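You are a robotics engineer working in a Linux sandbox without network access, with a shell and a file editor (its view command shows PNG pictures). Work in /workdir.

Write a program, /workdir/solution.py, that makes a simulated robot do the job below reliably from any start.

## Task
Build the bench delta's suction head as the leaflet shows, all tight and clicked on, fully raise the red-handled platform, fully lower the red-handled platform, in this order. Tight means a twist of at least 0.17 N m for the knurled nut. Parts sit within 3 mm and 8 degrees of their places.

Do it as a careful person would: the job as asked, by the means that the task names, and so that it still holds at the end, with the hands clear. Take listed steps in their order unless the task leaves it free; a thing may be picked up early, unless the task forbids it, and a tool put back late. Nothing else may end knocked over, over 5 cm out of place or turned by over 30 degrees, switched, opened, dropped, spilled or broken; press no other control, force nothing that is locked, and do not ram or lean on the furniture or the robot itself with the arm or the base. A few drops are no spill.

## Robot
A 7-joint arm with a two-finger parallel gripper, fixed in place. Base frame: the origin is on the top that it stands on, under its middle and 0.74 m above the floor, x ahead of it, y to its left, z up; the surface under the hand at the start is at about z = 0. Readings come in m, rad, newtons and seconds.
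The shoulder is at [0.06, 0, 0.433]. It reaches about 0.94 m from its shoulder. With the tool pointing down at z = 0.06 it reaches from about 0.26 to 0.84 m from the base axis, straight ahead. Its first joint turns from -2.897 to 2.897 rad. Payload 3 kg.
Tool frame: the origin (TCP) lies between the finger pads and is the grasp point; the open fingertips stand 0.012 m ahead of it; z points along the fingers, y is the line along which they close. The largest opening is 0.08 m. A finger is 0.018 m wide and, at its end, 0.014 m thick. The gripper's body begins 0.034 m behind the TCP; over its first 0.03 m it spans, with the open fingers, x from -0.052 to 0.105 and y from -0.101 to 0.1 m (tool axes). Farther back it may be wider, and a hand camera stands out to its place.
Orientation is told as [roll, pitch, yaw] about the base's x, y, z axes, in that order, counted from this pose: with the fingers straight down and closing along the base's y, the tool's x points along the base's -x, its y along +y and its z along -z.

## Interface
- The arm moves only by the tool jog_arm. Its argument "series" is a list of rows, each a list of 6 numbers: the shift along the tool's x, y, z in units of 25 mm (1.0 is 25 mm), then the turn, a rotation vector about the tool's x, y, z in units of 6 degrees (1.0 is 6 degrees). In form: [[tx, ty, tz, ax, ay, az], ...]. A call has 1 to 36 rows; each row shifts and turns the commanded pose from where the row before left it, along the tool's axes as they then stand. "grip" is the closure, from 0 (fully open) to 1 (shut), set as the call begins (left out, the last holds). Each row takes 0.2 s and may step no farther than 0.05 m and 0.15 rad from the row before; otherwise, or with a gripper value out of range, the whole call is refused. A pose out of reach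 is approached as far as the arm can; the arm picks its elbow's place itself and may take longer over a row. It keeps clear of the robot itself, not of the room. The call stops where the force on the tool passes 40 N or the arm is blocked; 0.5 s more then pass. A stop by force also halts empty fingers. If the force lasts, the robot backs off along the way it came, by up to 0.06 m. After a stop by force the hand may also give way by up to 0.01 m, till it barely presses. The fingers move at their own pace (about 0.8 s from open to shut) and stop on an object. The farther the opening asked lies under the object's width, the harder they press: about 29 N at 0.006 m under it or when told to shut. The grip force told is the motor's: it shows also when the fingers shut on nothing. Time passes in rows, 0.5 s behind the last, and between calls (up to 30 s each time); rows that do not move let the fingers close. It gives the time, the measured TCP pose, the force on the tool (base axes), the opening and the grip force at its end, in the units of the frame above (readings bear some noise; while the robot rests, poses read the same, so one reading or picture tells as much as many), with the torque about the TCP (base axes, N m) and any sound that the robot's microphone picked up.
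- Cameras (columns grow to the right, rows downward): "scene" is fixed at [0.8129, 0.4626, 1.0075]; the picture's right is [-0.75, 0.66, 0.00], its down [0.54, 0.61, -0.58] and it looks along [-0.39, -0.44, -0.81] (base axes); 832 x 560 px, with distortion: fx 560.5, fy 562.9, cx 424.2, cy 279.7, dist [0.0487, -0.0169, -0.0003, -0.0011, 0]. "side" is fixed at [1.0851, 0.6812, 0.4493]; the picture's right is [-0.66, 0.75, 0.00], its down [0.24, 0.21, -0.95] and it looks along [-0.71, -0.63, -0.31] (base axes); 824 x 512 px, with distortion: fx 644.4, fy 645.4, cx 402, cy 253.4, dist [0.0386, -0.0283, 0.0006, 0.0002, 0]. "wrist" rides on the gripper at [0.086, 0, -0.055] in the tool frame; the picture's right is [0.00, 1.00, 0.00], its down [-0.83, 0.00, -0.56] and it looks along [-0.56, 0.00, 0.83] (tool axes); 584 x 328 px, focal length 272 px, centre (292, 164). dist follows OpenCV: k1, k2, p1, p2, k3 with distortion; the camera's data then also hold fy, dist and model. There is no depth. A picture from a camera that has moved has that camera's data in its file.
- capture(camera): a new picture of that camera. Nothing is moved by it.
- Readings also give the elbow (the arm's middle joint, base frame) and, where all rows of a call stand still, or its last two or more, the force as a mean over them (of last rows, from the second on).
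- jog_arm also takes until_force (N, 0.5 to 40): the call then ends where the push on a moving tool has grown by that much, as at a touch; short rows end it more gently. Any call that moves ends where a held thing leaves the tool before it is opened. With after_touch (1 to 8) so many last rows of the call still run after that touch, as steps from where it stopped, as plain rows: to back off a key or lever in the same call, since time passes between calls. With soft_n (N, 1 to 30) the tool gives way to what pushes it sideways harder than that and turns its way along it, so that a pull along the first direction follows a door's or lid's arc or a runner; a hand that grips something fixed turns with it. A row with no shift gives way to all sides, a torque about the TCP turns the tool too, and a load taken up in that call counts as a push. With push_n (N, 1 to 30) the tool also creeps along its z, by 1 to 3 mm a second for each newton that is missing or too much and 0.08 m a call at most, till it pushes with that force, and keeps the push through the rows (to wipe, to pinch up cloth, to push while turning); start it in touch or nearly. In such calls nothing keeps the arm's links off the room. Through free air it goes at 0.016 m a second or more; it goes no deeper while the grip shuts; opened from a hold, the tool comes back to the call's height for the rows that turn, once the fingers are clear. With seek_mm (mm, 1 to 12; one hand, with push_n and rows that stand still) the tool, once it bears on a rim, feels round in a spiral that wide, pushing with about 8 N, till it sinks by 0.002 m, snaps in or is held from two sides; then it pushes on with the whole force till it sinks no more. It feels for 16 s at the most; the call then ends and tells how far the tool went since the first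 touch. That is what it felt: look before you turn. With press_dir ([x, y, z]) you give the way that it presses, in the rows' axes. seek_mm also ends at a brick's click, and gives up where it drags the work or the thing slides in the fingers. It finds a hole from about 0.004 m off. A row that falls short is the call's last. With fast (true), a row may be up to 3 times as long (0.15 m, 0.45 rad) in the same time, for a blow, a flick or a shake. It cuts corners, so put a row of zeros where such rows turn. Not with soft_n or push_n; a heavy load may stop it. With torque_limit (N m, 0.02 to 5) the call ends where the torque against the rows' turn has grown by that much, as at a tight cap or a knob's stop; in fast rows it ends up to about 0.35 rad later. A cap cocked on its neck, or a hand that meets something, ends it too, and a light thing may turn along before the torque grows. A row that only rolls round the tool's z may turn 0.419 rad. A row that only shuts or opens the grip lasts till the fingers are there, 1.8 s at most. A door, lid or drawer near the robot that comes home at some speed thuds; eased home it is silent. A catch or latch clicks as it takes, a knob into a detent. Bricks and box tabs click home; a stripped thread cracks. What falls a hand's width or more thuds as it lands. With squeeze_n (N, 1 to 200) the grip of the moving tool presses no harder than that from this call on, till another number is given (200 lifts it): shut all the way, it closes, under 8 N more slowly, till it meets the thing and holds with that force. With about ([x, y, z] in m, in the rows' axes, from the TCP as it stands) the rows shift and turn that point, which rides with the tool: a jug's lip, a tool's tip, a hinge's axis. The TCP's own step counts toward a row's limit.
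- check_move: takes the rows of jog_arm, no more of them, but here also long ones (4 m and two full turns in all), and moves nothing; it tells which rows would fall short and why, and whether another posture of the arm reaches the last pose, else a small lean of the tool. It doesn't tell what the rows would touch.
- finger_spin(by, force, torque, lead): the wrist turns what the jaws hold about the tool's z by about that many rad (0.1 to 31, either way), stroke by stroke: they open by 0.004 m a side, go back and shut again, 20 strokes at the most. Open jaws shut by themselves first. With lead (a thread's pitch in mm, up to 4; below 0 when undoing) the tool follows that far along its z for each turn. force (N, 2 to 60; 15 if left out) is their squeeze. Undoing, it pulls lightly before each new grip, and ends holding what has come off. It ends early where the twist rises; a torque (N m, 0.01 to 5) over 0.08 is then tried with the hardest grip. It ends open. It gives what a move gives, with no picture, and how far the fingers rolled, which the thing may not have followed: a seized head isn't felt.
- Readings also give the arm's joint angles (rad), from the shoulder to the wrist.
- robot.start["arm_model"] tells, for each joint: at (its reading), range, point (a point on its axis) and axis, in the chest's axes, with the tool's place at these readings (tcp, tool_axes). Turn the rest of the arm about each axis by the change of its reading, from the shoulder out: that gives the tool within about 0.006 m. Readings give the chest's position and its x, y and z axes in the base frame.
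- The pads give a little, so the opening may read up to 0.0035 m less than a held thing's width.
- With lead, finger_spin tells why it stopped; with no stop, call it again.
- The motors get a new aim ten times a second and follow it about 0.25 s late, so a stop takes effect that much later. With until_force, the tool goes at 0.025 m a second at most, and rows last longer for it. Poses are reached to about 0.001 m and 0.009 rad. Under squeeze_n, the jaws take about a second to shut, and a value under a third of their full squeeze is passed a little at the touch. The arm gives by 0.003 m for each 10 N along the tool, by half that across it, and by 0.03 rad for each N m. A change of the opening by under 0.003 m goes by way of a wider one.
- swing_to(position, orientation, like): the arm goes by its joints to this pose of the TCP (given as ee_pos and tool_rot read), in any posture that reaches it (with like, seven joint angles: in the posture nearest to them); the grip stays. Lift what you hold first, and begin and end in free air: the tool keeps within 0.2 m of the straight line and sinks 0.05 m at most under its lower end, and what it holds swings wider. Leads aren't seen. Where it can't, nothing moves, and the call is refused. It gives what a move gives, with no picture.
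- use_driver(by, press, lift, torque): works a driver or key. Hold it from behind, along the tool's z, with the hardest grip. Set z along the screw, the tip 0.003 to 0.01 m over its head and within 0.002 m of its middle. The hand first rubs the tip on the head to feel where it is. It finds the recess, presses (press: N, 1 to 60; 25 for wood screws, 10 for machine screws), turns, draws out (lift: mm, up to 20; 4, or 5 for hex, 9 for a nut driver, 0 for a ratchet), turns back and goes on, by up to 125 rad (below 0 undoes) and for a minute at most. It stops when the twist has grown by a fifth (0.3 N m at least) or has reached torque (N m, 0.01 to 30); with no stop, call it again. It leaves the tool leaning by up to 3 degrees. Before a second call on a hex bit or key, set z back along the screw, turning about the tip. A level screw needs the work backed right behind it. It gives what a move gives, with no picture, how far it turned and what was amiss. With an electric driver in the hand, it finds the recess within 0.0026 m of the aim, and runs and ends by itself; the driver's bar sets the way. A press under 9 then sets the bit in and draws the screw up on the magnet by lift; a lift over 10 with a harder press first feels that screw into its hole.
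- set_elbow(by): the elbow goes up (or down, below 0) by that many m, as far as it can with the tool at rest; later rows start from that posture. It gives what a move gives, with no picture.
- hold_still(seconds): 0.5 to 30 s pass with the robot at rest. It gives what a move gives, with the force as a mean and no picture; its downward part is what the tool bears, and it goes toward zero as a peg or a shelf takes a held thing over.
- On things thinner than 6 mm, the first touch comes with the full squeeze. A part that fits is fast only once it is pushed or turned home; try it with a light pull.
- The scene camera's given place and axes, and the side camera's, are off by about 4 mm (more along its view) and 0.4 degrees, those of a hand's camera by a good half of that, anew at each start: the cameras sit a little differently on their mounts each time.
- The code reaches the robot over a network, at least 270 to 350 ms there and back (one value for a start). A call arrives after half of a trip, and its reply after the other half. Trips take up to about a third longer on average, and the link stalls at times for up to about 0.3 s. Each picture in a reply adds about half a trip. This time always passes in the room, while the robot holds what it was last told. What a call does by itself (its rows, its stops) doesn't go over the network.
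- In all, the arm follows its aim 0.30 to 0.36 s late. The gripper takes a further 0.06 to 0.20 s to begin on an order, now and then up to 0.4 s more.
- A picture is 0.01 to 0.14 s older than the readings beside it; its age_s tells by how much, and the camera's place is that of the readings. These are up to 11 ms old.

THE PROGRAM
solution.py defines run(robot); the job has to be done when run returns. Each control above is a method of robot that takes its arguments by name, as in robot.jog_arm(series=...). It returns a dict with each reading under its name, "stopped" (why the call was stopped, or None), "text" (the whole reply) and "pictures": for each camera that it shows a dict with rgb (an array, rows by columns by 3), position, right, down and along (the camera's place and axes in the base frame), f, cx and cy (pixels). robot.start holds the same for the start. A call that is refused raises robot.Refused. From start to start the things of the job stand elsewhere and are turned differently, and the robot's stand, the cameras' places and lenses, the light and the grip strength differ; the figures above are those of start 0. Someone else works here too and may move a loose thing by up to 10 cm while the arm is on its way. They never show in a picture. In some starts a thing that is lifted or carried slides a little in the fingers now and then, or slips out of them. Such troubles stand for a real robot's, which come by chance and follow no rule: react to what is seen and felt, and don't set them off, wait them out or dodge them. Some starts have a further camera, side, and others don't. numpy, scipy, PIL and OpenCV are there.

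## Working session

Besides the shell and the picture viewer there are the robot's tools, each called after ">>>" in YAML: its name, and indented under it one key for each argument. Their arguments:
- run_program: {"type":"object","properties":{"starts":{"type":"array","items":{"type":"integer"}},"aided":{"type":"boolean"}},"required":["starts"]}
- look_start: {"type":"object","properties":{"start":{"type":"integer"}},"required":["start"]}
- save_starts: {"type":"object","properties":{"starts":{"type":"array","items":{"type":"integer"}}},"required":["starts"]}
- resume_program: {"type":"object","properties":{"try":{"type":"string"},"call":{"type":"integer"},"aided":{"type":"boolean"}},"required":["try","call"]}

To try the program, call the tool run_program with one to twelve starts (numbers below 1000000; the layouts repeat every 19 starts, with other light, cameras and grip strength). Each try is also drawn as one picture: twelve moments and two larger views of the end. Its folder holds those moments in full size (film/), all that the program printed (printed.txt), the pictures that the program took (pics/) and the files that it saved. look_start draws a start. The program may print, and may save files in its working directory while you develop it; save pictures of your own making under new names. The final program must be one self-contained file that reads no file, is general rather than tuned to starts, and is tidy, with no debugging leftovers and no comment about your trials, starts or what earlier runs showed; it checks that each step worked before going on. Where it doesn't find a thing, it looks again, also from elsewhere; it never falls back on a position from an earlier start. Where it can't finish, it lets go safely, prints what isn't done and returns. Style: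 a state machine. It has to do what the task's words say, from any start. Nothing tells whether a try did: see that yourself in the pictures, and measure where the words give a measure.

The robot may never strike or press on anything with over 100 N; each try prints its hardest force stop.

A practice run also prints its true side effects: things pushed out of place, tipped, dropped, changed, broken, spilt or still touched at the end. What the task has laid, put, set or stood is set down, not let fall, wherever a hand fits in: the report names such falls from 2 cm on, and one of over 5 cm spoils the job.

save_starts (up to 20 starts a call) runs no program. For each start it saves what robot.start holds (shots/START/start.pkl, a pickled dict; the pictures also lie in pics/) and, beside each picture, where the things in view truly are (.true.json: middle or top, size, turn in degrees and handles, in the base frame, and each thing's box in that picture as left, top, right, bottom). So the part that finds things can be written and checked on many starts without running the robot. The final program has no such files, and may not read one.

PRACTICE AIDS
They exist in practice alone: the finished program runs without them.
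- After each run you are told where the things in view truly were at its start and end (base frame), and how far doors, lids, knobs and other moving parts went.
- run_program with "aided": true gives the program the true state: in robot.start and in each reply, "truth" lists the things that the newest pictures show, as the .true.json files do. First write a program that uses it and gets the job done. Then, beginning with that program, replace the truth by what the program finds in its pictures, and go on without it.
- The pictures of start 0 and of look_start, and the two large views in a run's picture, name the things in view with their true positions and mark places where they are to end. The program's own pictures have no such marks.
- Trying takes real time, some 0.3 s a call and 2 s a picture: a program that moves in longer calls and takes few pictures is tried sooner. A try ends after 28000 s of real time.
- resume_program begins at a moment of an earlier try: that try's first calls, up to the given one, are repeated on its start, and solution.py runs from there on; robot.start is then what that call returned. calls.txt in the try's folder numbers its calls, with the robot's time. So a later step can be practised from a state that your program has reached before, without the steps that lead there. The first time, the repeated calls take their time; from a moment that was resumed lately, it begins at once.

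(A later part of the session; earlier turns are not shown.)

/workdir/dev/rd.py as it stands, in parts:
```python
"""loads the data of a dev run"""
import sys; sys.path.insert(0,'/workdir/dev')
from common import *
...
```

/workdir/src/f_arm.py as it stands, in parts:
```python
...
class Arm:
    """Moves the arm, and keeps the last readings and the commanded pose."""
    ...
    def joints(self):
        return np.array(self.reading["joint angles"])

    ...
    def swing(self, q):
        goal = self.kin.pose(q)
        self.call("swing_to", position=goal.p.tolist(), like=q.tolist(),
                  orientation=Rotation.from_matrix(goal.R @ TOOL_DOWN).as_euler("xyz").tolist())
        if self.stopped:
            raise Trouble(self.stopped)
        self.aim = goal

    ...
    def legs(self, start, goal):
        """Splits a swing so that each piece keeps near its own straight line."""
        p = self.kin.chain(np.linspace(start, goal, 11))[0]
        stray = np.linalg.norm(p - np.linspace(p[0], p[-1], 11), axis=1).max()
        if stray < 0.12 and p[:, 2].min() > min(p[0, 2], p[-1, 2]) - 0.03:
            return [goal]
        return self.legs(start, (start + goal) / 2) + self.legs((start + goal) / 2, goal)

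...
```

```bash
cd /workdir; cat > solution.py <<'E'
import sys; sys.path.insert(0,'/workdir/dev')
from tap import *
from z_job import *
def run(robot):
    arm=Arm(robot); out=open('log.txt','w',buffering=1)
    def go(q):
        q=np.array(q,float)
        try: arm.swing(q)
        except robot.Refused: return 'X'
        except Trouble: return 'T'
        return '.' if np.abs(arm.joints-q)[4:].max()<0.35 else 'o'
    def via(q):
        a=arm.joints; n=int(np.abs(np.array(q)-a).max()/0.5)+1
        return ''.join(go(x) for x in np.linspace(a,q,n+1)[1:])
    B=[0.7,0.0,0,2.0,0]; via(B+[1.1,0]); R=np.arange(-3.5,2.01,0.5)
    print('q7',R,file=out)
    for k,q6 in enumerate((0.5,0.2,-0.1,-0.4)):
        s=''
        for q7 in R[::(-1)**k]:
            c=go(B+[q6,q7]) if s and s[-1]=='.' else 'X'
            if c!='.':
                via(B+[0.9,arm.joints[6]]); via(B+[0.9,q7]); c=go(B+[q6,q7]).replace('.',',')
            s+=c if c!=',' or s and s[-1]=='.' else '.'
        print(q6,s[::(-1)**k],file=out)
    via(B+[0.9,arm.joints[6]])
    for a,b in (([0.5,0.2,-0.4,2.3,-2.6,-0.4,-0.1],[0.2,0.1,0,2.4,0,0.8,-0.5]),([0.9,-0.1,-0.5,2.6,-1.4,0,-1.3],[0.0,-0.1,0,2.6,0,0.7,-0.5]),([0.2,0.2,0.6,2.3,1.3,0,-0.5],[0.9,-0.1,0,2.6,0,0.7,-0.5])):
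        for mode in (0,1):
            p=via(a); 
            if mode==0: r=''.join(go(q) for q in arm.legs(arm.joints,np.array(b)))
            else: r=via(b)
            print(a,p,'->',r,np.round(arm.joints,1),file=out)
    out.close()
E
```

```text
(no output)
```

>>> run_program:
  starts: [0]
  aided: true

```text
start 0: the program ran to its end; ended at 215 s after 113 calls; force stops 0; side effects: none; picture: runs/019_start0/film.png
truly, at the start (base frame, m): bench delta middle [0.36, -0.085, 0.035], turned 90.0 degrees; star gasket middle [0.449, -0.375, 0.023], turned 89.0 degrees; star manifold middle [0.314, -0.412, 0.014], turned 68.0 degrees; brass filter middle [0.284, 0.16, 0.015], turned 33.0 degrees; brass filter middle [0.338, 0.284, 0.007], turned -101.0 degrees; brass filter middle [0.273, 0.264, 0.015], turned -37.0 degrees; blue ejector middle [0.19, 0.319, 0.007], turned -118.0 degrees; knurled nut middle [0.504, 0.017, 0.007], turned -147.0 degrees; knurled nut middle [0.544, 0.333, 0.007], turned -57.0 degrees; knurled nut middle [0.267, 0.203, 0.015], turned 126.0 degrees; knurled nut middle [0.543, 0.172, 0.007], turned -101.0 degrees; small suction cup middle [0.546, 0.257, 0.014], turned 3.0 degrees; small suction cup middle [0.394, 0.167, 0.022], turned 32.0 degrees; small suction cup middle [0.349, 0.334, 0.014], turned -5.0 degrees; white muffler middle [0.501, 0.161, 0.019], turned 149.0 degrees; red-handled platform middle [0.373, -0.085, 0.137], slid to 0.0001 (shut 0.0, open 0.06)
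truly, at the end (base frame, m): bench delta middle [0.36, -0.085, 0.035], turned 90.0 degrees; star gasket middle [0.449, -0.375, 0.023], turned 89.0 degrees; star manifold middle [0.314, -0.412, 0.014], turned 68.0 degrees; brass filter middle [0.284, 0.16, 0.015], turned 33.0 degrees; brass filter middle [0.338, 0.284, 0.007], turned -101.0 degrees; brass filter middle [0.273, 0.264, 0.015], turned -37.0 degrees; blue ejector middle [0.19, 0.319, 0.007], turned -118.0 degrees; knurled nut middle [0.504, 0.017, 0.007], turned -147.0 degrees; knurled nut middle [0.544, 0.333, 0.007], turned -57.0 degrees; knurled nut middle [0.267, 0.203, 0.015], turned 126.0 degrees; knurled nut middle [0.543, 0.172, 0.007], turned -101.0 degrees; small suction cup middle [0.546, 0.257, 0.014], turned 3.0 degrees; small suction cup middle [0.394, 0.167, 0.022], turned 32.0 degrees; small suction cup middle [0.349, 0.334, 0.014], turned -5.0 degrees; white muffler middle [0.501, 0.161, 0.019], turned 149.0 degrees; red-handled platform middle [0.373, -0.085, 0.137], slid to 0.0001 (shut 0.0, open 0.06)
truly, parts that move: red-handled platform slides from 0 (shut) to 60 (open) mm: 0.1 at the start, 0.1 to 0.1 on the way, 0.1 at the end
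```

```bash
cd /workdir; cat runs/019_start0/log.txt
```

```text
q7 [-3.5 -3.  -2.5 -2.  -1.5 -1.  -0.5  0.   0.5  1.   1.5  2. ]
0.5 ............
0.2 ............
-0.1 ............
-0.4 ............
[0.5, 0.2, -0.4, 2.3, -2.6, -0.4, -0.1] ....... -> .. [ 0.3  0.1 -0.1  2.4  0.   0.8 -0.5]
[0.5, 0.2, -0.4, 2.3, -2.6, -0.4, -0.1] ...... -> ...... [ 0.2  0.1 -0.   2.4  0.   0.8 -0.5]
[0.9, -0.1, -0.5, 2.6, -1.4, 0, -1.3] ... -> . [ 0.1 -0.1 -0.1  2.6 -0.   0.7 -0.5]
[0.9, -0.1, -0.5, 2.6, -1.4, 0, -1.3] ... -> ... [ 0.  -0.1 -0.   2.6 -0.   0.7 -0.5]
[0.2, 0.2, 0.6, 2.3, 1.3, 0, -0.5] ... -> . [ 0.9 -0.1  0.   2.6  0.   0.7 -0.5]
[0.2, 0.2, 0.6, 2.3, 1.3, 0, -0.5] ... -> ... [ 0.9 -0.1  0.   2.6  0.   0.7 -0.5]
```

```bash
cd /workdir && ls && wc -l src/* && cat src/header.txt && cat src/a_geometry.py src/b_shapes.py
```

```text
dev
pics
runs
shots
solution.py
src
start0
v
      0 src/__pycache__
     97 src/a_geometry.py
    176 src/b_shapes.py
    256 src/c_vision.py
     93 src/d_kinematics.py
     73 src/e_terrain.py
    228 src/f_arm.py
     62 src/g_finding.py
    144 src/h_parts.py
      7 src/header.txt
    148 src/i_bench.py
    132 src/j_looking.py
    313 src/k_handling.py
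    206 src/z_job.py
   1935 totalwc: src/__pycache__: Is a directory
```

```bash
cd /workdir && cat src/d_kinematics.py src/e_terrain.py src/f_arm.py
```

```text
from c_vision import *  #dev

# ---------------------------------------------------------------- kinematics


def dots(a, b):
    return np.sum(a * b, axis=-1)


def spun(v, axis, angle):
    """Vectors turned about a unit axis; all arguments may be stacks."""
    c, s = np.cos(angle)[..., None], np.sin(angle)[..., None]
    return v * c + np.cross(axis, v) * s + axis * dots(axis, v)[..., None] * (1 - c)


def angle_about(axis, a, b):
    """The turn about a unit axis that takes the direction of a to that of b."""
    return np.arctan2(dots(axis, np.cross(a, b)), dots(a, b) - dots(axis, a) * dots(axis, b))


def triad(a, b):
    normal = unit(np.cross(a, b))
    return np.stack([a, normal, np.cross(a, normal)], axis=-1)


class Kinematics:
    """The arm's joints as robot.start describes them. All methods work on many postures at once."""

    def __init__(self, start):
        model = start["arm_model"]
        chest = Pose(start["chest position"], np.array(start["chest axes"]).T)
        self.at = np.array(model["at"])
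        self.low, self.high = np.array(model["range"]).T
        self.points = chest.world(np.array(model["point"]))
        self.axes = unit(np.array(model["axis"]) @ chest.R.T)
        self.skews = np.cross(np.eye(3), self.axes[:, None])
        self.tool = chest @ Pose(model["tcp"], np.array(model["tool_axes"]).T)
        self.shoulder = self.points[0]

    def chain(self, q):
        """Tool positions, tool axes, and a point and the axis of every joint."""
        n = len(q)
        R, p = np.tile(np.eye(3), (n, 1, 1)), np.zeros((n, 3))
        points, axes = np.empty((n, 7, 3)), np.empty((n, 7, 3))
        for i, K in enumerate(self.skews):
            a = (q[:, i] - self.at[i])[:, None, None]
            points[:, i], axes[:, i] = R @ self.points[i] + p, R @ self.axes[i]
            R = R @ (np.eye(3) + np.sin(a) * K + (1 - np.cos(a)) * (K @ K))
            p = points[:, i] - R @ self.points[i]
        return R @ self.tool.p + p, R @ self.tool.R, points, axes

    def pose(self, q):
        p, R, _, _ = self.chain(np.array([q]))
        return Pose(p[0], R[0])

    def room(self, q):
        """How far each joint is from its nearer limit."""
        return np.minimum(q - self.low, self.high - q)

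    def postures(self, goal):
        """The joint angles that reach a pose, for many angles of the last joint and four branches.

        The same row holds the same branch for every pose; it is NaN where the arm can't reach.
        """
        a, shoulder, elbow, wrist = self.axes, self.shoulder, self.points[3], self.points[4]
        rolls = np.arange(self.low[6], self.high[6], 0.06)
        t7 = np.repeat(rolls, 4) - self.at[6]
        swivel, mirror = np.tile([1, 1, -1, -1], len(rolls)), np.tile([1, -1, 1, -1], len(rolls))
        move = goal @ self.tool.inverse()
        arm = move.world(self.points[6] + spun(wrist - self.points[6], a[6], -t7)) - shoulder
        hinge = spun(a[5], a[6], -t7) @ move.R.T
        upper, lower = shoulder - elbow, wrist - elbow
        with np.errstate(invalid="ignore", divide="ignore"):
            inner = np.arccos((upper @ upper + lower @ lower - dots(arm, arm))
                              / (2 * np.linalg.norm(upper) * np.linalg.norm(lower)))
            t4 = angle_about(a[3], lower, upper) - inner
            chord, forearm = unit(spun(lower, a[3], t4) - upper), spun(a[4], a[3], t4)
            across = unit(np.cross(hinge, arm))
            toward = np.cross(across, hinge)
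            share = dots(chord, forearm) / dots(toward, unit(arm))
            aimed = toward * share[:, None] + across * (swivel * np.sqrt(1 - share ** 2))[:, None]
        R = triad(unit(arm), aimed) @ triad(chord, forearm).transpose(0, 2, 1)
        pointing = R @ a[2]
        pitch = unit(np.cross(a[0], pointing)) * mirror[:, None]
        t1 = angle_about(a[0], a[1], pitch)
        t2 = angle_about(pitch, spun(a[2], a[0], t1), pointing)
        t3 = angle_about(pointing, pitch, R @ a[1])
        t5 = angle_about(aimed, (R @ spun(a[5], a[3], t4)[..., None])[..., 0], hinge)
        t6 = angle_about(hinge, aimed, spun(a[4], a[6], -t7) @ move.R.T)
        middle = (self.low + self.high) / 2
        q = middle + wrap(np.column_stack([t1, t2, t3, t4, t5, t6, t7]) + self.at - middle)
        q[~(self.room(q) > 0).all(axis=1)] = np.nan
        return q
from d_kinematics import *  #dev

# ------------------------------------------------------------------ clearance


def box_points(x, y, z, spacing):
    """A grid of points that fills a box."""
    sides = [np.linspace(low, high, int(np.ceil((high - low) / spacing - 1e-6)) + 1) for low, high in (x, y, z)]
    return np.stack(np.meshgrid(*sides), axis=-1).reshape(-1, 3)


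def finger_points(gap, spacing=0.0046):
    g = gap / 2
    one = np.vstack([box_points((-0.009, 0.009), (g, g + 0.014), (-0.010, 0.012), spacing),
                     box_points((-0.011, 0.011), (g + 0.006, g + 0.022), (-0.022, -0.022), spacing)])
    return np.vstack([one, one * vec(1, -1, 1)])


def body_points(spacing):
    return np.vstack([box_points((-0.03, 0.03), (-0.101, 0.101), (-0.034, -0.034), spacing),
                      box_points((-0.03, 0.03), (-0.101, 0.101), (-0.1, -0.065), 0.035),
                      box_points((-0.052, -0.04), (-0.02, 0.02), (-0.06, -0.036), spacing),
                      box_points((0.04, 0.09), (-0.025, 0.025), (-0.038, -0.038), spacing),
                      box_points((0.105, 0.105), (-0.025, 0.025), (-0.07, -0.045), spacing),
                      ring(0.05, -0.14, 12)[0], ring(0.05, -0.2, 12)[0]])


BODY_FINE, BODY_COARSE = body_points(0.012), body_points(0.026)


class Terrain:
    """How high things stand within a square of the table, on a grid."""

    def __init__(self, centre, half, cell):
        self.corner, self.cell = centre[:2] - half, cell
        self.height = np.zeros((int(2 * half / cell),) * 2, np.float32)
        self.grown = {}

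    def grid(self, z=0.0):
        steps = np.arange(len(self.height)) * self.cell
        x, y = np.meshgrid(self.corner[0] + steps, self.corner[1] + steps)
        return np.dstack([x, y, np.full_like(x, z)])

    def cells(self, points):
        return np.round((points[..., :2] - self.corner) / self.cell).astype(np.int32)

    def at(self, layer, points):
        index = np.clip(self.cells(points), 0, len(self.height) - 1)
        return layer[index[..., 1], index[..., 0]]

    def footprint(self, points):
        layer = np.zeros(self.height.shape, np.uint8)
        return cv2.fillConvexPoly(layer, cv2.convexHull(self.cells(points)), 1) > 0

    def add(self, points):
        """Enters something that fills the outline of these points, up to the highest of them."""
        self.height = np.maximum(self.height, self.footprint(points) * np.float32(points[:, 2].max()))

    def clearance(self, points, margin):
        """How far each point is over all that stands within the margin round it."""
        if margin not in self.grown:
            self.grown[margin] = cv2.dilate(self.height, disc(margin / self.cell))
        return points[..., 2] - self.at(self.grown[margin], points)

    def lack(self, tool, gaps, margin=0.002):
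        """How much higher the hand must be to stay clear of everything, at each of these openings."""
        fingers = min(self.clearance(tool.world(finger_points(gap)), margin).min() for gap in gaps)
        body = self.clearance(tool.world(BODY_FINE), margin + 0.005).min()
        return float(max(0.0, 0.001 - fingers, 0.002 - body))


def disc(radius):
    return cv2.getStructuringElement(cv2.MORPH_ELLIPSE, (2 * int(round(radius)) + 1,) * 2)
from e_terrain import *  #dev

# ----------------------------------------------------------------------- arm

WRIST_CAMERA = Pose([0.0856, 0.0, -0.0541], [[0, -0.827, -0.562], [1, 0, 0], [0, -0.562, 0.827]])
STILL = [0.0] * 6
POST = vec(-0.16, 0.165, 0.0)       # it rises from the robot's own stand


class Trouble(Exception):
    """A step did not go as planned."""


class NoWay(Trouble):
    """The arm can't get to a place."""


class Slipped(Trouble):
    """The held part has left the fingers."""


class Arm:
    """Moves the arm, and keeps the last readings and the commanded pose."""

    def __init__(self, robot):
        self.robot = robot
        self.reading = robot.start
        self.kin = Kinematics(robot.start)
        self.aim = self.pose
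        self.load = np.zeros((0, 3))        # outline of what is held, in the tool frame
        self.mount = np.zeros(7)            # correction of the wrist camera's place
        self.clicked = False
        self.offsets = []                   # between the tool's readings and the camera's
        self.cast = colour_cast(np.float32(robot.start["pictures"]["wrist"]["rgb"]))

    @property
    def pose(self):
        turned = Rotation.from_euler("xyz", self.reading["tool_rot"]).as_matrix()
        return Pose(self.reading["ee_pos"], turned @ TOOL_DOWN)

    @property
    def joints(self):
        return np.array(self.reading["joint angles"])

    @property
    def gap(self):
        return self.reading["finger_gap"]

    @property
    def stopped(self):
        return self.reading["stopped"] or ""

    def call(self, control, **arguments):
        self.reading = getattr(self.robot, control)(**arguments)
        before, self.aim = self.aim, self.pose
        self.clicked |= any(sound in str(self.reading.get("heard")) for sound in ("snap", "click"))
        if len(self.load) and ("left the tool" in self.stopped or self.gap < 0.003):
            self.load = self.load[:0]
            raise Slipped("the part slipped out of the fingers")
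        return before

    def view(self, picture):
        """A wrist picture as a View in the frame of the tool's readings."""
        tool = Pose(picture["position"], np.column_stack([picture[k] for k in ("right", "down", "along")]))
        tool = tool @ WRIST_CAMERA.inverse()
        self.offsets.append(self.pose.p - tool.p)
        offset = np.median(self.offsets, axis=0)
        picture = {**picture, "position": picture["position"] + offset}
        return View(picture, self.mount, tool.shifted(offset), self.gap, self.cast)

    def look(self):
        return self.view(self.robot.capture(camera="wrist")["pictures"]["wrist"])

    def feel(self, goal, force=5, step=0.005):
        """Goes slowly towards a pose till it touches something; gives the distance that is left."""
        self.jog(goal, step, until_force=force)
        return float(np.linalg.norm(self.pose.p - goal.p))

    def grip(self, gap, **options):
        self.aim = self.call("jog_arm", series=[STILL], grip=float(np.clip(1 - gap / 0.08, 0, 1)), **options)

    def jog(self, goal, step=0.02, **options):
        """Goes straight to a pose; tells whether it got there without a stop."""
        way, twist = goal.p - self.aim.p, rotvec_of(self.aim.R.T @ goal.R)
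        count = int(np.clip(np.ceil(max(np.linalg.norm(way) / step, np.linalg.norm(twist) / 0.1)), 1, 36))
        rows = [np.concatenate([way @ self.aim.R @ turn(twist * i / count) / 0.025, twist / np.radians(6)]) / count
                for i in range(count)]
        start = self.call("jog_arm", series=np.array(rows).tolist(), **options)
        if "on the row's line" in self.stopped:
            share = (self.pose.p - start.p) @ way / max(way @ way, 1e-12)
            self.aim = Pose(start.p + share * way, start.R @ turn(share * twist))
        elif not self.stopped and np.linalg.norm(self.pose.p - goal.p) < 0.006:
            self.aim = goal
            return True
        return False

    def reach(self, goal, step=0.015):
        """Goes to a pose in free air, and makes up for what the arm falls short by."""
        if not self.jog(goal, step):
            raise Trouble(self.stopped or "a pose was out of reach")
        for _ in range(2):
            if np.linalg.norm(self.pose.p - goal.p) > 0.0004 or np.linalg.norm(rotvec_of(self.pose.R.T @ goal.R)) > 0.008:
                self.aim = self.pose
                self.jog(goal, step)

    def shift(self, way, step=0.02, **options):
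        return self.jog(self.aim.shifted(way), step, **options)

    def swing(self, q):
        goal = self.kin.pose(q)
        self.call("swing_to", position=goal.p.tolist(), like=q.tolist(),
                  orientation=Rotation.from_matrix(goal.R @ TOOL_DOWN).as_euler("xyz").tolist())
        if self.stopped:
            raise Trouble(self.stopped)
        self.aim = goal

    # ---- planning

    def hand_points(self, gap=None):
        return np.vstack([finger_points(self.gap if gap is None else gap, 0.03), BODY_COARSE, self.load])

    def link_clearance(self, q, terrain, margin=0.024):
        """For each posture, the least room under the forearm and the wrist."""
        _, _, points, axes = self.kin.chain(q)
        elbow, wrist, hinge = points[:, 3], points[:, 4], axes[:, 5]
        links = np.stack([elbow, (elbow + wrist) / 2, wrist + 0.06 * hinge, wrist - 0.06 * hinge], axis=1)
        room = terrain.clearance(links, 0.064 + margin) - 0.06
        room[flat(links - self.kin.shoulder) < 0.18] = 1.0      # there stands only the arm's own column
        return room.min(axis=1)

    def clearance(self, q, terrain, margin=0.024):
        """For each posture, the least room under the hand with its load, and under the links."""
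        p, R, _, _ = self.kin.chain(q)
        hand = self.hand_points() @ R.transpose(0, 2, 1) + p[:, None]
        return np.minimum(terrain.clearance(hand, margin).min(axis=1), self.link_clearance(q, terrain, margin))

    def posture(self, poses, terrain, roll_room=0.0):
        """The best way to hold the first pose and to go on from it to the others: cost and joints."""
        ways = np.array([self.kin.postures(pose) for pose in poses])
        ways = ways[:, ~np.isnan(ways).any(axis=(0, 2))]
        q = ways[0]
        if not len(q):
            return np.inf, None
        room = self.kin.room(ways).min(axis=0)
        points = self.kin.chain(q)[2]
        elbow = points[:, 3] - self.kin.shoulder
        post = flat(np.linspace(points[:, 3], points[:, 4], 4) - POST).min(axis=0)
        aside = unit(np.cross(poses[0].p - self.kin.shoulder, UP))
        cost = ((0.02 / room).sum(axis=1) + 3 * np.abs(elbow @ aside) + 6 * np.maximum(0, -elbow[:, 2])
                + np.abs(q) @ vec(0, 0, 0.1, 0, 0.08, 0, 0) + 0.2 * np.ptp(ways, axis=0).max(axis=1)
                + 15 * np.maximum(0, 0.17 - post)
                + 2 * np.maximum(0, roll_room - room[:, 6]) + 0.04 * np.abs(q - self.joints).max(axis=1))
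        best = np.argsort(cost)[:12]
        free = np.minimum(self.clearance(q[best], terrain), self.link_clearance(ways[-1, best], terrain, 0.016))
        cost = cost[best] + np.where(free < 0.008, np.inf, 0)
        return cost.min(), q[best][cost.argmin()]

    def approach(self, goal, terrain, rise, roll_room=0.0):
        """The best posture in free air from which a pose is reached straight down: cost and joints."""
        rise = max(rise, 0.013 - terrain.clearance(goal.world(self.hand_points()), 0.032).min())
        return self.posture([goal.shifted(UP * rise), goal], terrain, roll_room)

    def raised(self, q, z):
        """A posture like q with the tool at least at the height z."""
        pose = self.kin.pose(q)
        out = (pose.p - self.kin.shoulder) * vec(1, 1, 0)
        for nearest, farthest in ((0.0, 1.0), (0.35, 0.65)):
            place = self.kin.shoulder * vec(1, 1, 0) + unit(out) * np.clip(flat(out), nearest, farthest)
            ways = self.kin.postures(Pose(place + UP * max(z, pose.p[2]), pose.R))
            cost = np.linalg.norm(ways - q, axis=1) + 0.03 / self.kin.room(ways).min(axis=1)
            if np.nanmin(np.append(cost, np.inf)) < (1.0 if nearest == 0 else np.inf):
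                return ways[np.nanargmin(cost)]
        return q - vec(0, 0.3, 0, 0, 0, 0, 0) * (q[1] > 0)

    def routes(self, goal, terrain):
        """Lists of postures that lead to the goal in free air, the shortest and lowest first."""
        start = self.joints
        options = [[start, goal]]
        for z in (0.15, 0.25, 0.33, 0.42):
            up, over = self.raised(start, z), self.raised(goal, z)
            options += [[start, up, goal], [start, over, goal], [start, up, over, goal]]
        rated = []
        for route in options:
            path = np.vstack([np.linspace(a, b, int(np.abs(b - a).max() / 0.03) + 2) for a, b in zip(route, route[1:])])
            if self.clearance(path, terrain, margin=0.016).min() >= 0.005:
                length = np.abs(np.diff(route, axis=0)).max(axis=1).sum()
                rated.append((length + 0.5 * len(route) + 6 * self.kin.chain(path)[0][:, 2].max(), route[1:]))
        return [route for _, route in sorted(rated, key=lambda item: item[0])]

    def legs(self, start, goal):
        """Splits a swing so that each piece keeps near its own straight line."""
        p = self.kin.chain(np.linspace(start, goal, 11))[0]
        stray = np.linalg.norm(p - np.linspace(p[0], p[-1], 11), axis=1).max()
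        if stray < 0.12 and p[:, 2].min() > min(p[0, 2], p[-1, 2]) - 0.03:
            return [goal]
        return self.legs(start, (start + goal) / 2) + self.legs((start + goal) / 2, goal)

    def rise(self, terrain):
        """Goes straight up till the hand is in free air."""
        lack = 0.012 - self.clearance(self.joints[None], terrain)[0]
        if 0.005 < lack < 0.5:
            self.feel(self.aim.shifted(UP * lack), 15, 0.012)

    def travel(self, goal, terrain):
        """Goes to a posture, over and round what stands on the table."""
        self.rise(terrain)
        for attempt in range(5):
            for route in self.routes(goal, terrain)[attempt:attempt + 1]:
                try:
                    for stop in route:
                        for q in self.legs(self.joints, stop):
                            if np.abs(q - self.joints).max() > 0.002:
                                self.swing(q)
                    return
                except self.robot.Refused:
                    pass
        raise NoWay("no free way to the next place")

    def take_up(self, options, terrain):
        """Goes to the cheapest of several postures, each given as (cost, joints, label); gives its label."""
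        for cost, q, label in sorted(options, key=lambda option: option[0])[:4]:
            if np.isfinite(cost):
                try:
                    self.travel(q, terrain)
                    return label
                except NoWay:
                    continue
        raise NoWay("no free way to the next place")
```

```bash
cd /workdir && cat src/header.txt && cat src/a_geometry.py src/b_shapes.py
```

```text
"""Builds the bench delta's suction head, then raises and lowers its platform.

Everything is found by fitting the kit's shapes to the edges in the wrist camera's pictures.
Each part is examined, picked up, put on its stud by feel and checked; one that is not
upright is first stood up on the bare table. The state machine is the class Job at the end.
"""

import copy
import enum

import cv2
import numpy as np
from scipy.spatial.transform import Rotation
note = print  #dev

# ------------------------------------------------------------------ geometry

UP = np.array([0.0, 0.0, 1.0])
TOOL_DOWN = np.diag([-1.0, 1.0, -1.0])


def vec(*values):
    return np.array(values, float)


def unit(v):
    return v / np.maximum(np.linalg.norm(v, axis=-1, keepdims=True), 1e-12)


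def turn(rotvec):
    return cv2.Rodrigues(np.asarray(rotvec, float))[0]


def turn_z(angle):
    return turn(UP * angle)


def rotvec_of(matrix):
    return Rotation.from_matrix(matrix).as_rotvec()


def heading(angle):
    return vec(np.cos(angle), np.sin(angle), 0.0)


def bearing(v):
    return float(np.arctan2(v[1], v[0]))


def wrap(angle, period=2 * np.pi):
    return (angle + period / 2) % period - period / 2


def flat(v):
    """Horizontal length of one vector or of many."""
    return np.linalg.norm(np.asarray(v)[..., :2], axis=-1)


def angle_between(a, b):
    return float(np.arccos(np.clip(unit(a) @ unit(b), -1, 1)))


def turn_onto(a, b):
    """The shortest rotation that takes direction a to direction b."""
    axis = np.cross(a, b)
    if np.linalg.norm(axis) < 1e-9:
        axis = np.cross(a, vec(0.6, 0.8, 0.0) if abs(a[2]) > 0.5 else UP)
    return turn(unit(axis) * angle_between(a, b))


def tool_axes(yaw, lean=0.0):
    """Fingers down, the camera looking towards yaw; lean swings the fingers that way."""
    return turn_z(yaw) @ turn(vec(0, -lean, 0)) @ TOOL_DOWN


class Pose:
    """A rigid placement: position p and axes R."""

    def __init__(self, p, R=None):
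        self.p = np.array(p, float)
        self.R = np.eye(3) if R is None else np.array(R, float)

    def __matmul__(self, other):
        return Pose(self.p + self.R @ other.p, self.R @ other.R)

    def inverse(self):
        return Pose(-self.R.T @ self.p, self.R.T)

    def world(self, points):
        return points @ self.R.T + self.p

    def local(self, points):
        return (points - self.p) @ self.R

    def shifted(self, shift):
        return Pose(self.p + shift, self.R)

    @property
    def axis(self):
        return self.R[:, 2]

    @property
    def tilt(self):
        return angle_between(self.axis, UP)
from a_geometry import *  #dev

# ------------------------------------------------------- shapes of the kit

STUD_CIRCLE = 0.052
STUD_RADIUS = 0.0038
STUD_LENGTH = 0.058
STUD_ANGLES = np.radians([60, 180, 300])     # counted from the red handle
PLATFORM_HEIGHT = 0.138
PLATFORM_APOTHEM = 0.0605
HOLE_RADIUS = 0.0045
MAT_HEIGHT = 0.008
END_OVER_END = Pose(np.zeros(3), np.diag([1, -1, -1]))


def ring(radius, z, count, centre=(0.0, 0.0), start=0.0, span=2 * np.pi):
    """Points of a level circle and their tangents."""
    a = start + (np.arange(count) + 0.5) * span / count
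    zero = np.zeros(count)
    points = np.column_stack([centre[0] + radius * np.cos(a), centre[1] + radius * np.sin(a), zero + z])
    return points, np.column_stack([-np.sin(a), np.cos(a), zero])


def segment(a, b, count):
    s = (np.arange(count)[:, None] + 0.5) / count
    return a + s * (b - a), np.tile(unit(b - a), (count, 1))


def flanks(radii, levels, eye, count, centre=(0.0, 0.0)):
    """The outline edges of an upright cone or cylinder as seen from eye."""
    middle = vec(*centre, 0.0)
    at_eye = radii[0] + (radii[1] - radii[0]) * (eye[2] - levels[0]) / (levels[1] - levels[0])
    if abs(at_eye) >= flat(eye - middle):
        return []
    spread = np.arccos(at_eye / flat(eye - middle))
    sides = [heading(bearing(eye - middle) + side * spread) for side in (-1, 1)]
    return [segment(*(middle + r * side + UP * z for r, z in zip(radii, levels)), count) for side in sides]


def joined(pieces):
    return tuple(np.concatenate(column) for column in zip(*pieces))


class Lathe:
    """A turned part, given in mm. Its frame lies at half height, with z towards the end that goes on top."""

    BASES = (0.0, MAT_HEIGHT / 2, MAT_HEIGHT)

    def __init__(self, profile, rims, bores):
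        profile = np.array(profile) / 1000
        self.height = profile[-1, 1]
        self.radii, self.levels = profile[:, 0], profile[:, 1] - self.height / 2
        self.radius = self.radii.max()
        self.rims = joined([ring(self.radii[i], self.levels[i], int(8 + 2400 * self.radii[i])) for i in rims])
        self.bores = [(end, ring(r / 1000, end * self.height / 2, 36)) for end, r in zip((-1, 1), bores) if r]
        self.stances = [np.eye(3), END_OVER_END.R] + [
            turn(heading(a) * tilt) for tilt in np.radians([35, 88]) for a in np.radians(np.arange(0, 360, 20))]

    def outline(self, eye):
        pieces = [self.rims] + [bore for end, bore in self.bores if end * unit(eye)[2] > 0.35]
        for i in np.flatnonzero(np.diff(self.levels) > 0.003):
            levels = self.levels[i:i + 2]
            pieces += flanks(self.radii[i:i + 2], levels, eye, int(700 * np.ptp(levels)) + 2)
        points, tangents = joined(pieces)
        steps = vec(0.0006, 0.0015, 0.003, 0.005, 0.008, 0.012, 0.017, 0.023)[:, None, None]
        sight = points + steps * unit(eye - points)
        wall = np.interp(sight[..., 2], self.levels, self.radii, left=0, right=0)
        seen = ~(flat(sight) < wall - 0.0002).any(axis=0)
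        return points[seen], tangents[seen]

    def hull(self):
        return np.concatenate([ring(r, z, 16)[0] for r, z in zip(self.radii, self.levels)])

    def pieces(self):
        """Convex pieces that make up the shape."""
        return [self.hull()]

    def rest_height(self, tilt):
        """Height of the middle over a level surface that the part touches."""
        return float(np.max(self.radii * np.sin(tilt) - self.levels * np.cos(tilt)))


def tube(radius, height, bore):
    profile = [(radius - 0.5, 0), (radius, 0.4), (radius, height - 0.4), (radius - 0.5, height)]
    return Lathe(profile, (1, 2), (bore, bore))


class Star:
    """A three-armed plate. Its frame lies at half height, with x along one arm."""

    ARM_HALF_WIDTH = 0.010
    EYE_RADIUS = 0.0118
    BASES = (0.0, MAT_HEIGHT, 0.014, 0.02)

    def __init__(self, height):
        self.height = height
        self.radius = STUD_CIRCLE + self.EYE_RADIUS
        w, neck = self.ARM_HALF_WIDTH, np.arcsin(self.ARM_HALF_WIDTH / self.EYE_RADIUS)
        root, end = 0.0165, STUD_CIRCLE - self.EYE_RADIUS * np.cos(neck)
        arm = joined([segment(vec(root, -w, 0), vec(end, -w, 0), 9),
                      ring(self.EYE_RADIUS, 0, 18, (STUD_CIRCLE, 0), neck - np.pi, 2 * (np.pi - neck)),
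                      segment(vec(end, w, 0), vec(root, w, 0), 9),
                      segment(vec(root, w, 0), turn_z(2 * np.pi / 3) @ vec(root, -w, 0), 5)])
        thirds = [turn_z(k * 2 * np.pi / 3) for k in range(3)]
        self.edge = joined([(arm[0] @ R.T, arm[1] @ R.T) for R in thirds])
        self.stances = [turn_z(a) for a in np.radians(np.arange(0, 120, 4))]
        self.holes = np.array([R @ vec(STUD_CIRCLE, 0, 0) for R in thirds] + [np.zeros(3)])

    def outline(self, eye):
        points, tangents = self.edge
        facing = np.sum(np.cross(tangents, UP) * unit(eye - points), axis=1) > 0.1
        near = np.sign(eye[2]) * self.height / 2
        return joined([(points + UP * near, tangents), (points[facing] - UP * near, tangents[facing])]
                      + [ring(HOLE_RADIUS, near, 12, hole[:2]) for hole in self.holes])

    def hull(self):
        return np.concatenate([self.edge[0] + UP * side * self.height / 2 for side in (-1, 1)])

    def pieces(self):
        return [np.vstack([ring(self.EYE_RADIUS, z, 12, centre)[0] for centre in ((0, 0), hole[:2])
                           for z in (-self.height / 2, self.height / 2)]) for hole in self.holes[:3]]

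    def rest_height(self, tilt):
        return self.height / 2 + 0.6 * self.radius * np.sin(tilt)


class Platform:
    """The delta's platform. Its frame lies in the middle of its top, with x towards the handle."""

    studs = np.array([STUD_CIRCLE * heading(a) for a in STUD_ANGLES] + [np.zeros(3)])

    def __init__(self):
        self.covered = np.zeros(4)      # how far up each stud is hidden by parts

    def outline(self, eye):
        pieces = []
        for k in range(6):
            middle = PLATFORM_APOTHEM * heading(np.radians(30 + 60 * k))
            along = 0.026 * heading(np.radians(120 + 60 * k))
            pieces.append(segment(middle - along, middle + along, 18))
        for stud, covered in zip(self.studs, self.covered):
            low, high = covered + 0.003, STUD_LENGTH - 0.003
            if high > low:
                pieces += flanks([STUD_RADIUS] * 2, (low, high), eye, int(250 * (high - low)) + 2, stud[:2])
                away = bearing(stud - eye)
                pieces.append(ring(STUD_RADIUS - 0.001, STUD_LENGTH, 5, stud[:2], away - 1, 2))
        return joined(pieces)


class Leaflet:
    """The leaning board. Its frame lies in the middle of its foot, with x towards the reader."""

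    WIDTH, LENGTH, LEAN, BASE = 0.42, 0.297, np.radians(30), 0.2

    def face(self, across, along):
        """Points of the board, by shares of its half width and of its length."""
        across, along = np.broadcast_arrays(across, along)
        return np.stack([-along * self.LENGTH * np.sin(self.LEAN), across * self.WIDTH / 2,
                         along * self.LENGTH * np.cos(self.LEAN)], axis=-1).reshape(-1, 3)

    def outline(self, eye):
        corners = self.face(vec(-1, 1, 1, -1), vec(0, 0, 1, 1))
        return joined([segment(corners[k - 1], corners[k], 24) for k in range(4)])


SHAPES = {
    "gasket": Star(0.005),
    "manifold": Star(0.012),
    "ejector": tube(13.2, 14, 4.3),
    "filter": tube(8.65, 14, 4.3),
    "nut": Lathe([(7.5, 0), (7.5, 2.3), (11.4, 2.4), (11.4, 12.5), (10.9, 12.9)], (0, 2, 3), (4.1, 4.1)),
    "muffler": tube(7.8, 21.4, 0),
    "cup": Lathe([(7.7, 0), (7.7, 9), (13.2, 13.2), (10, 16.5), (14, 19.8), (10, 23), (14.75, 28.3)],
                 (0, 2, 4, 6), (4.2, 0)),
    "pedestal": tube(14, 12, 2.5),
}
```

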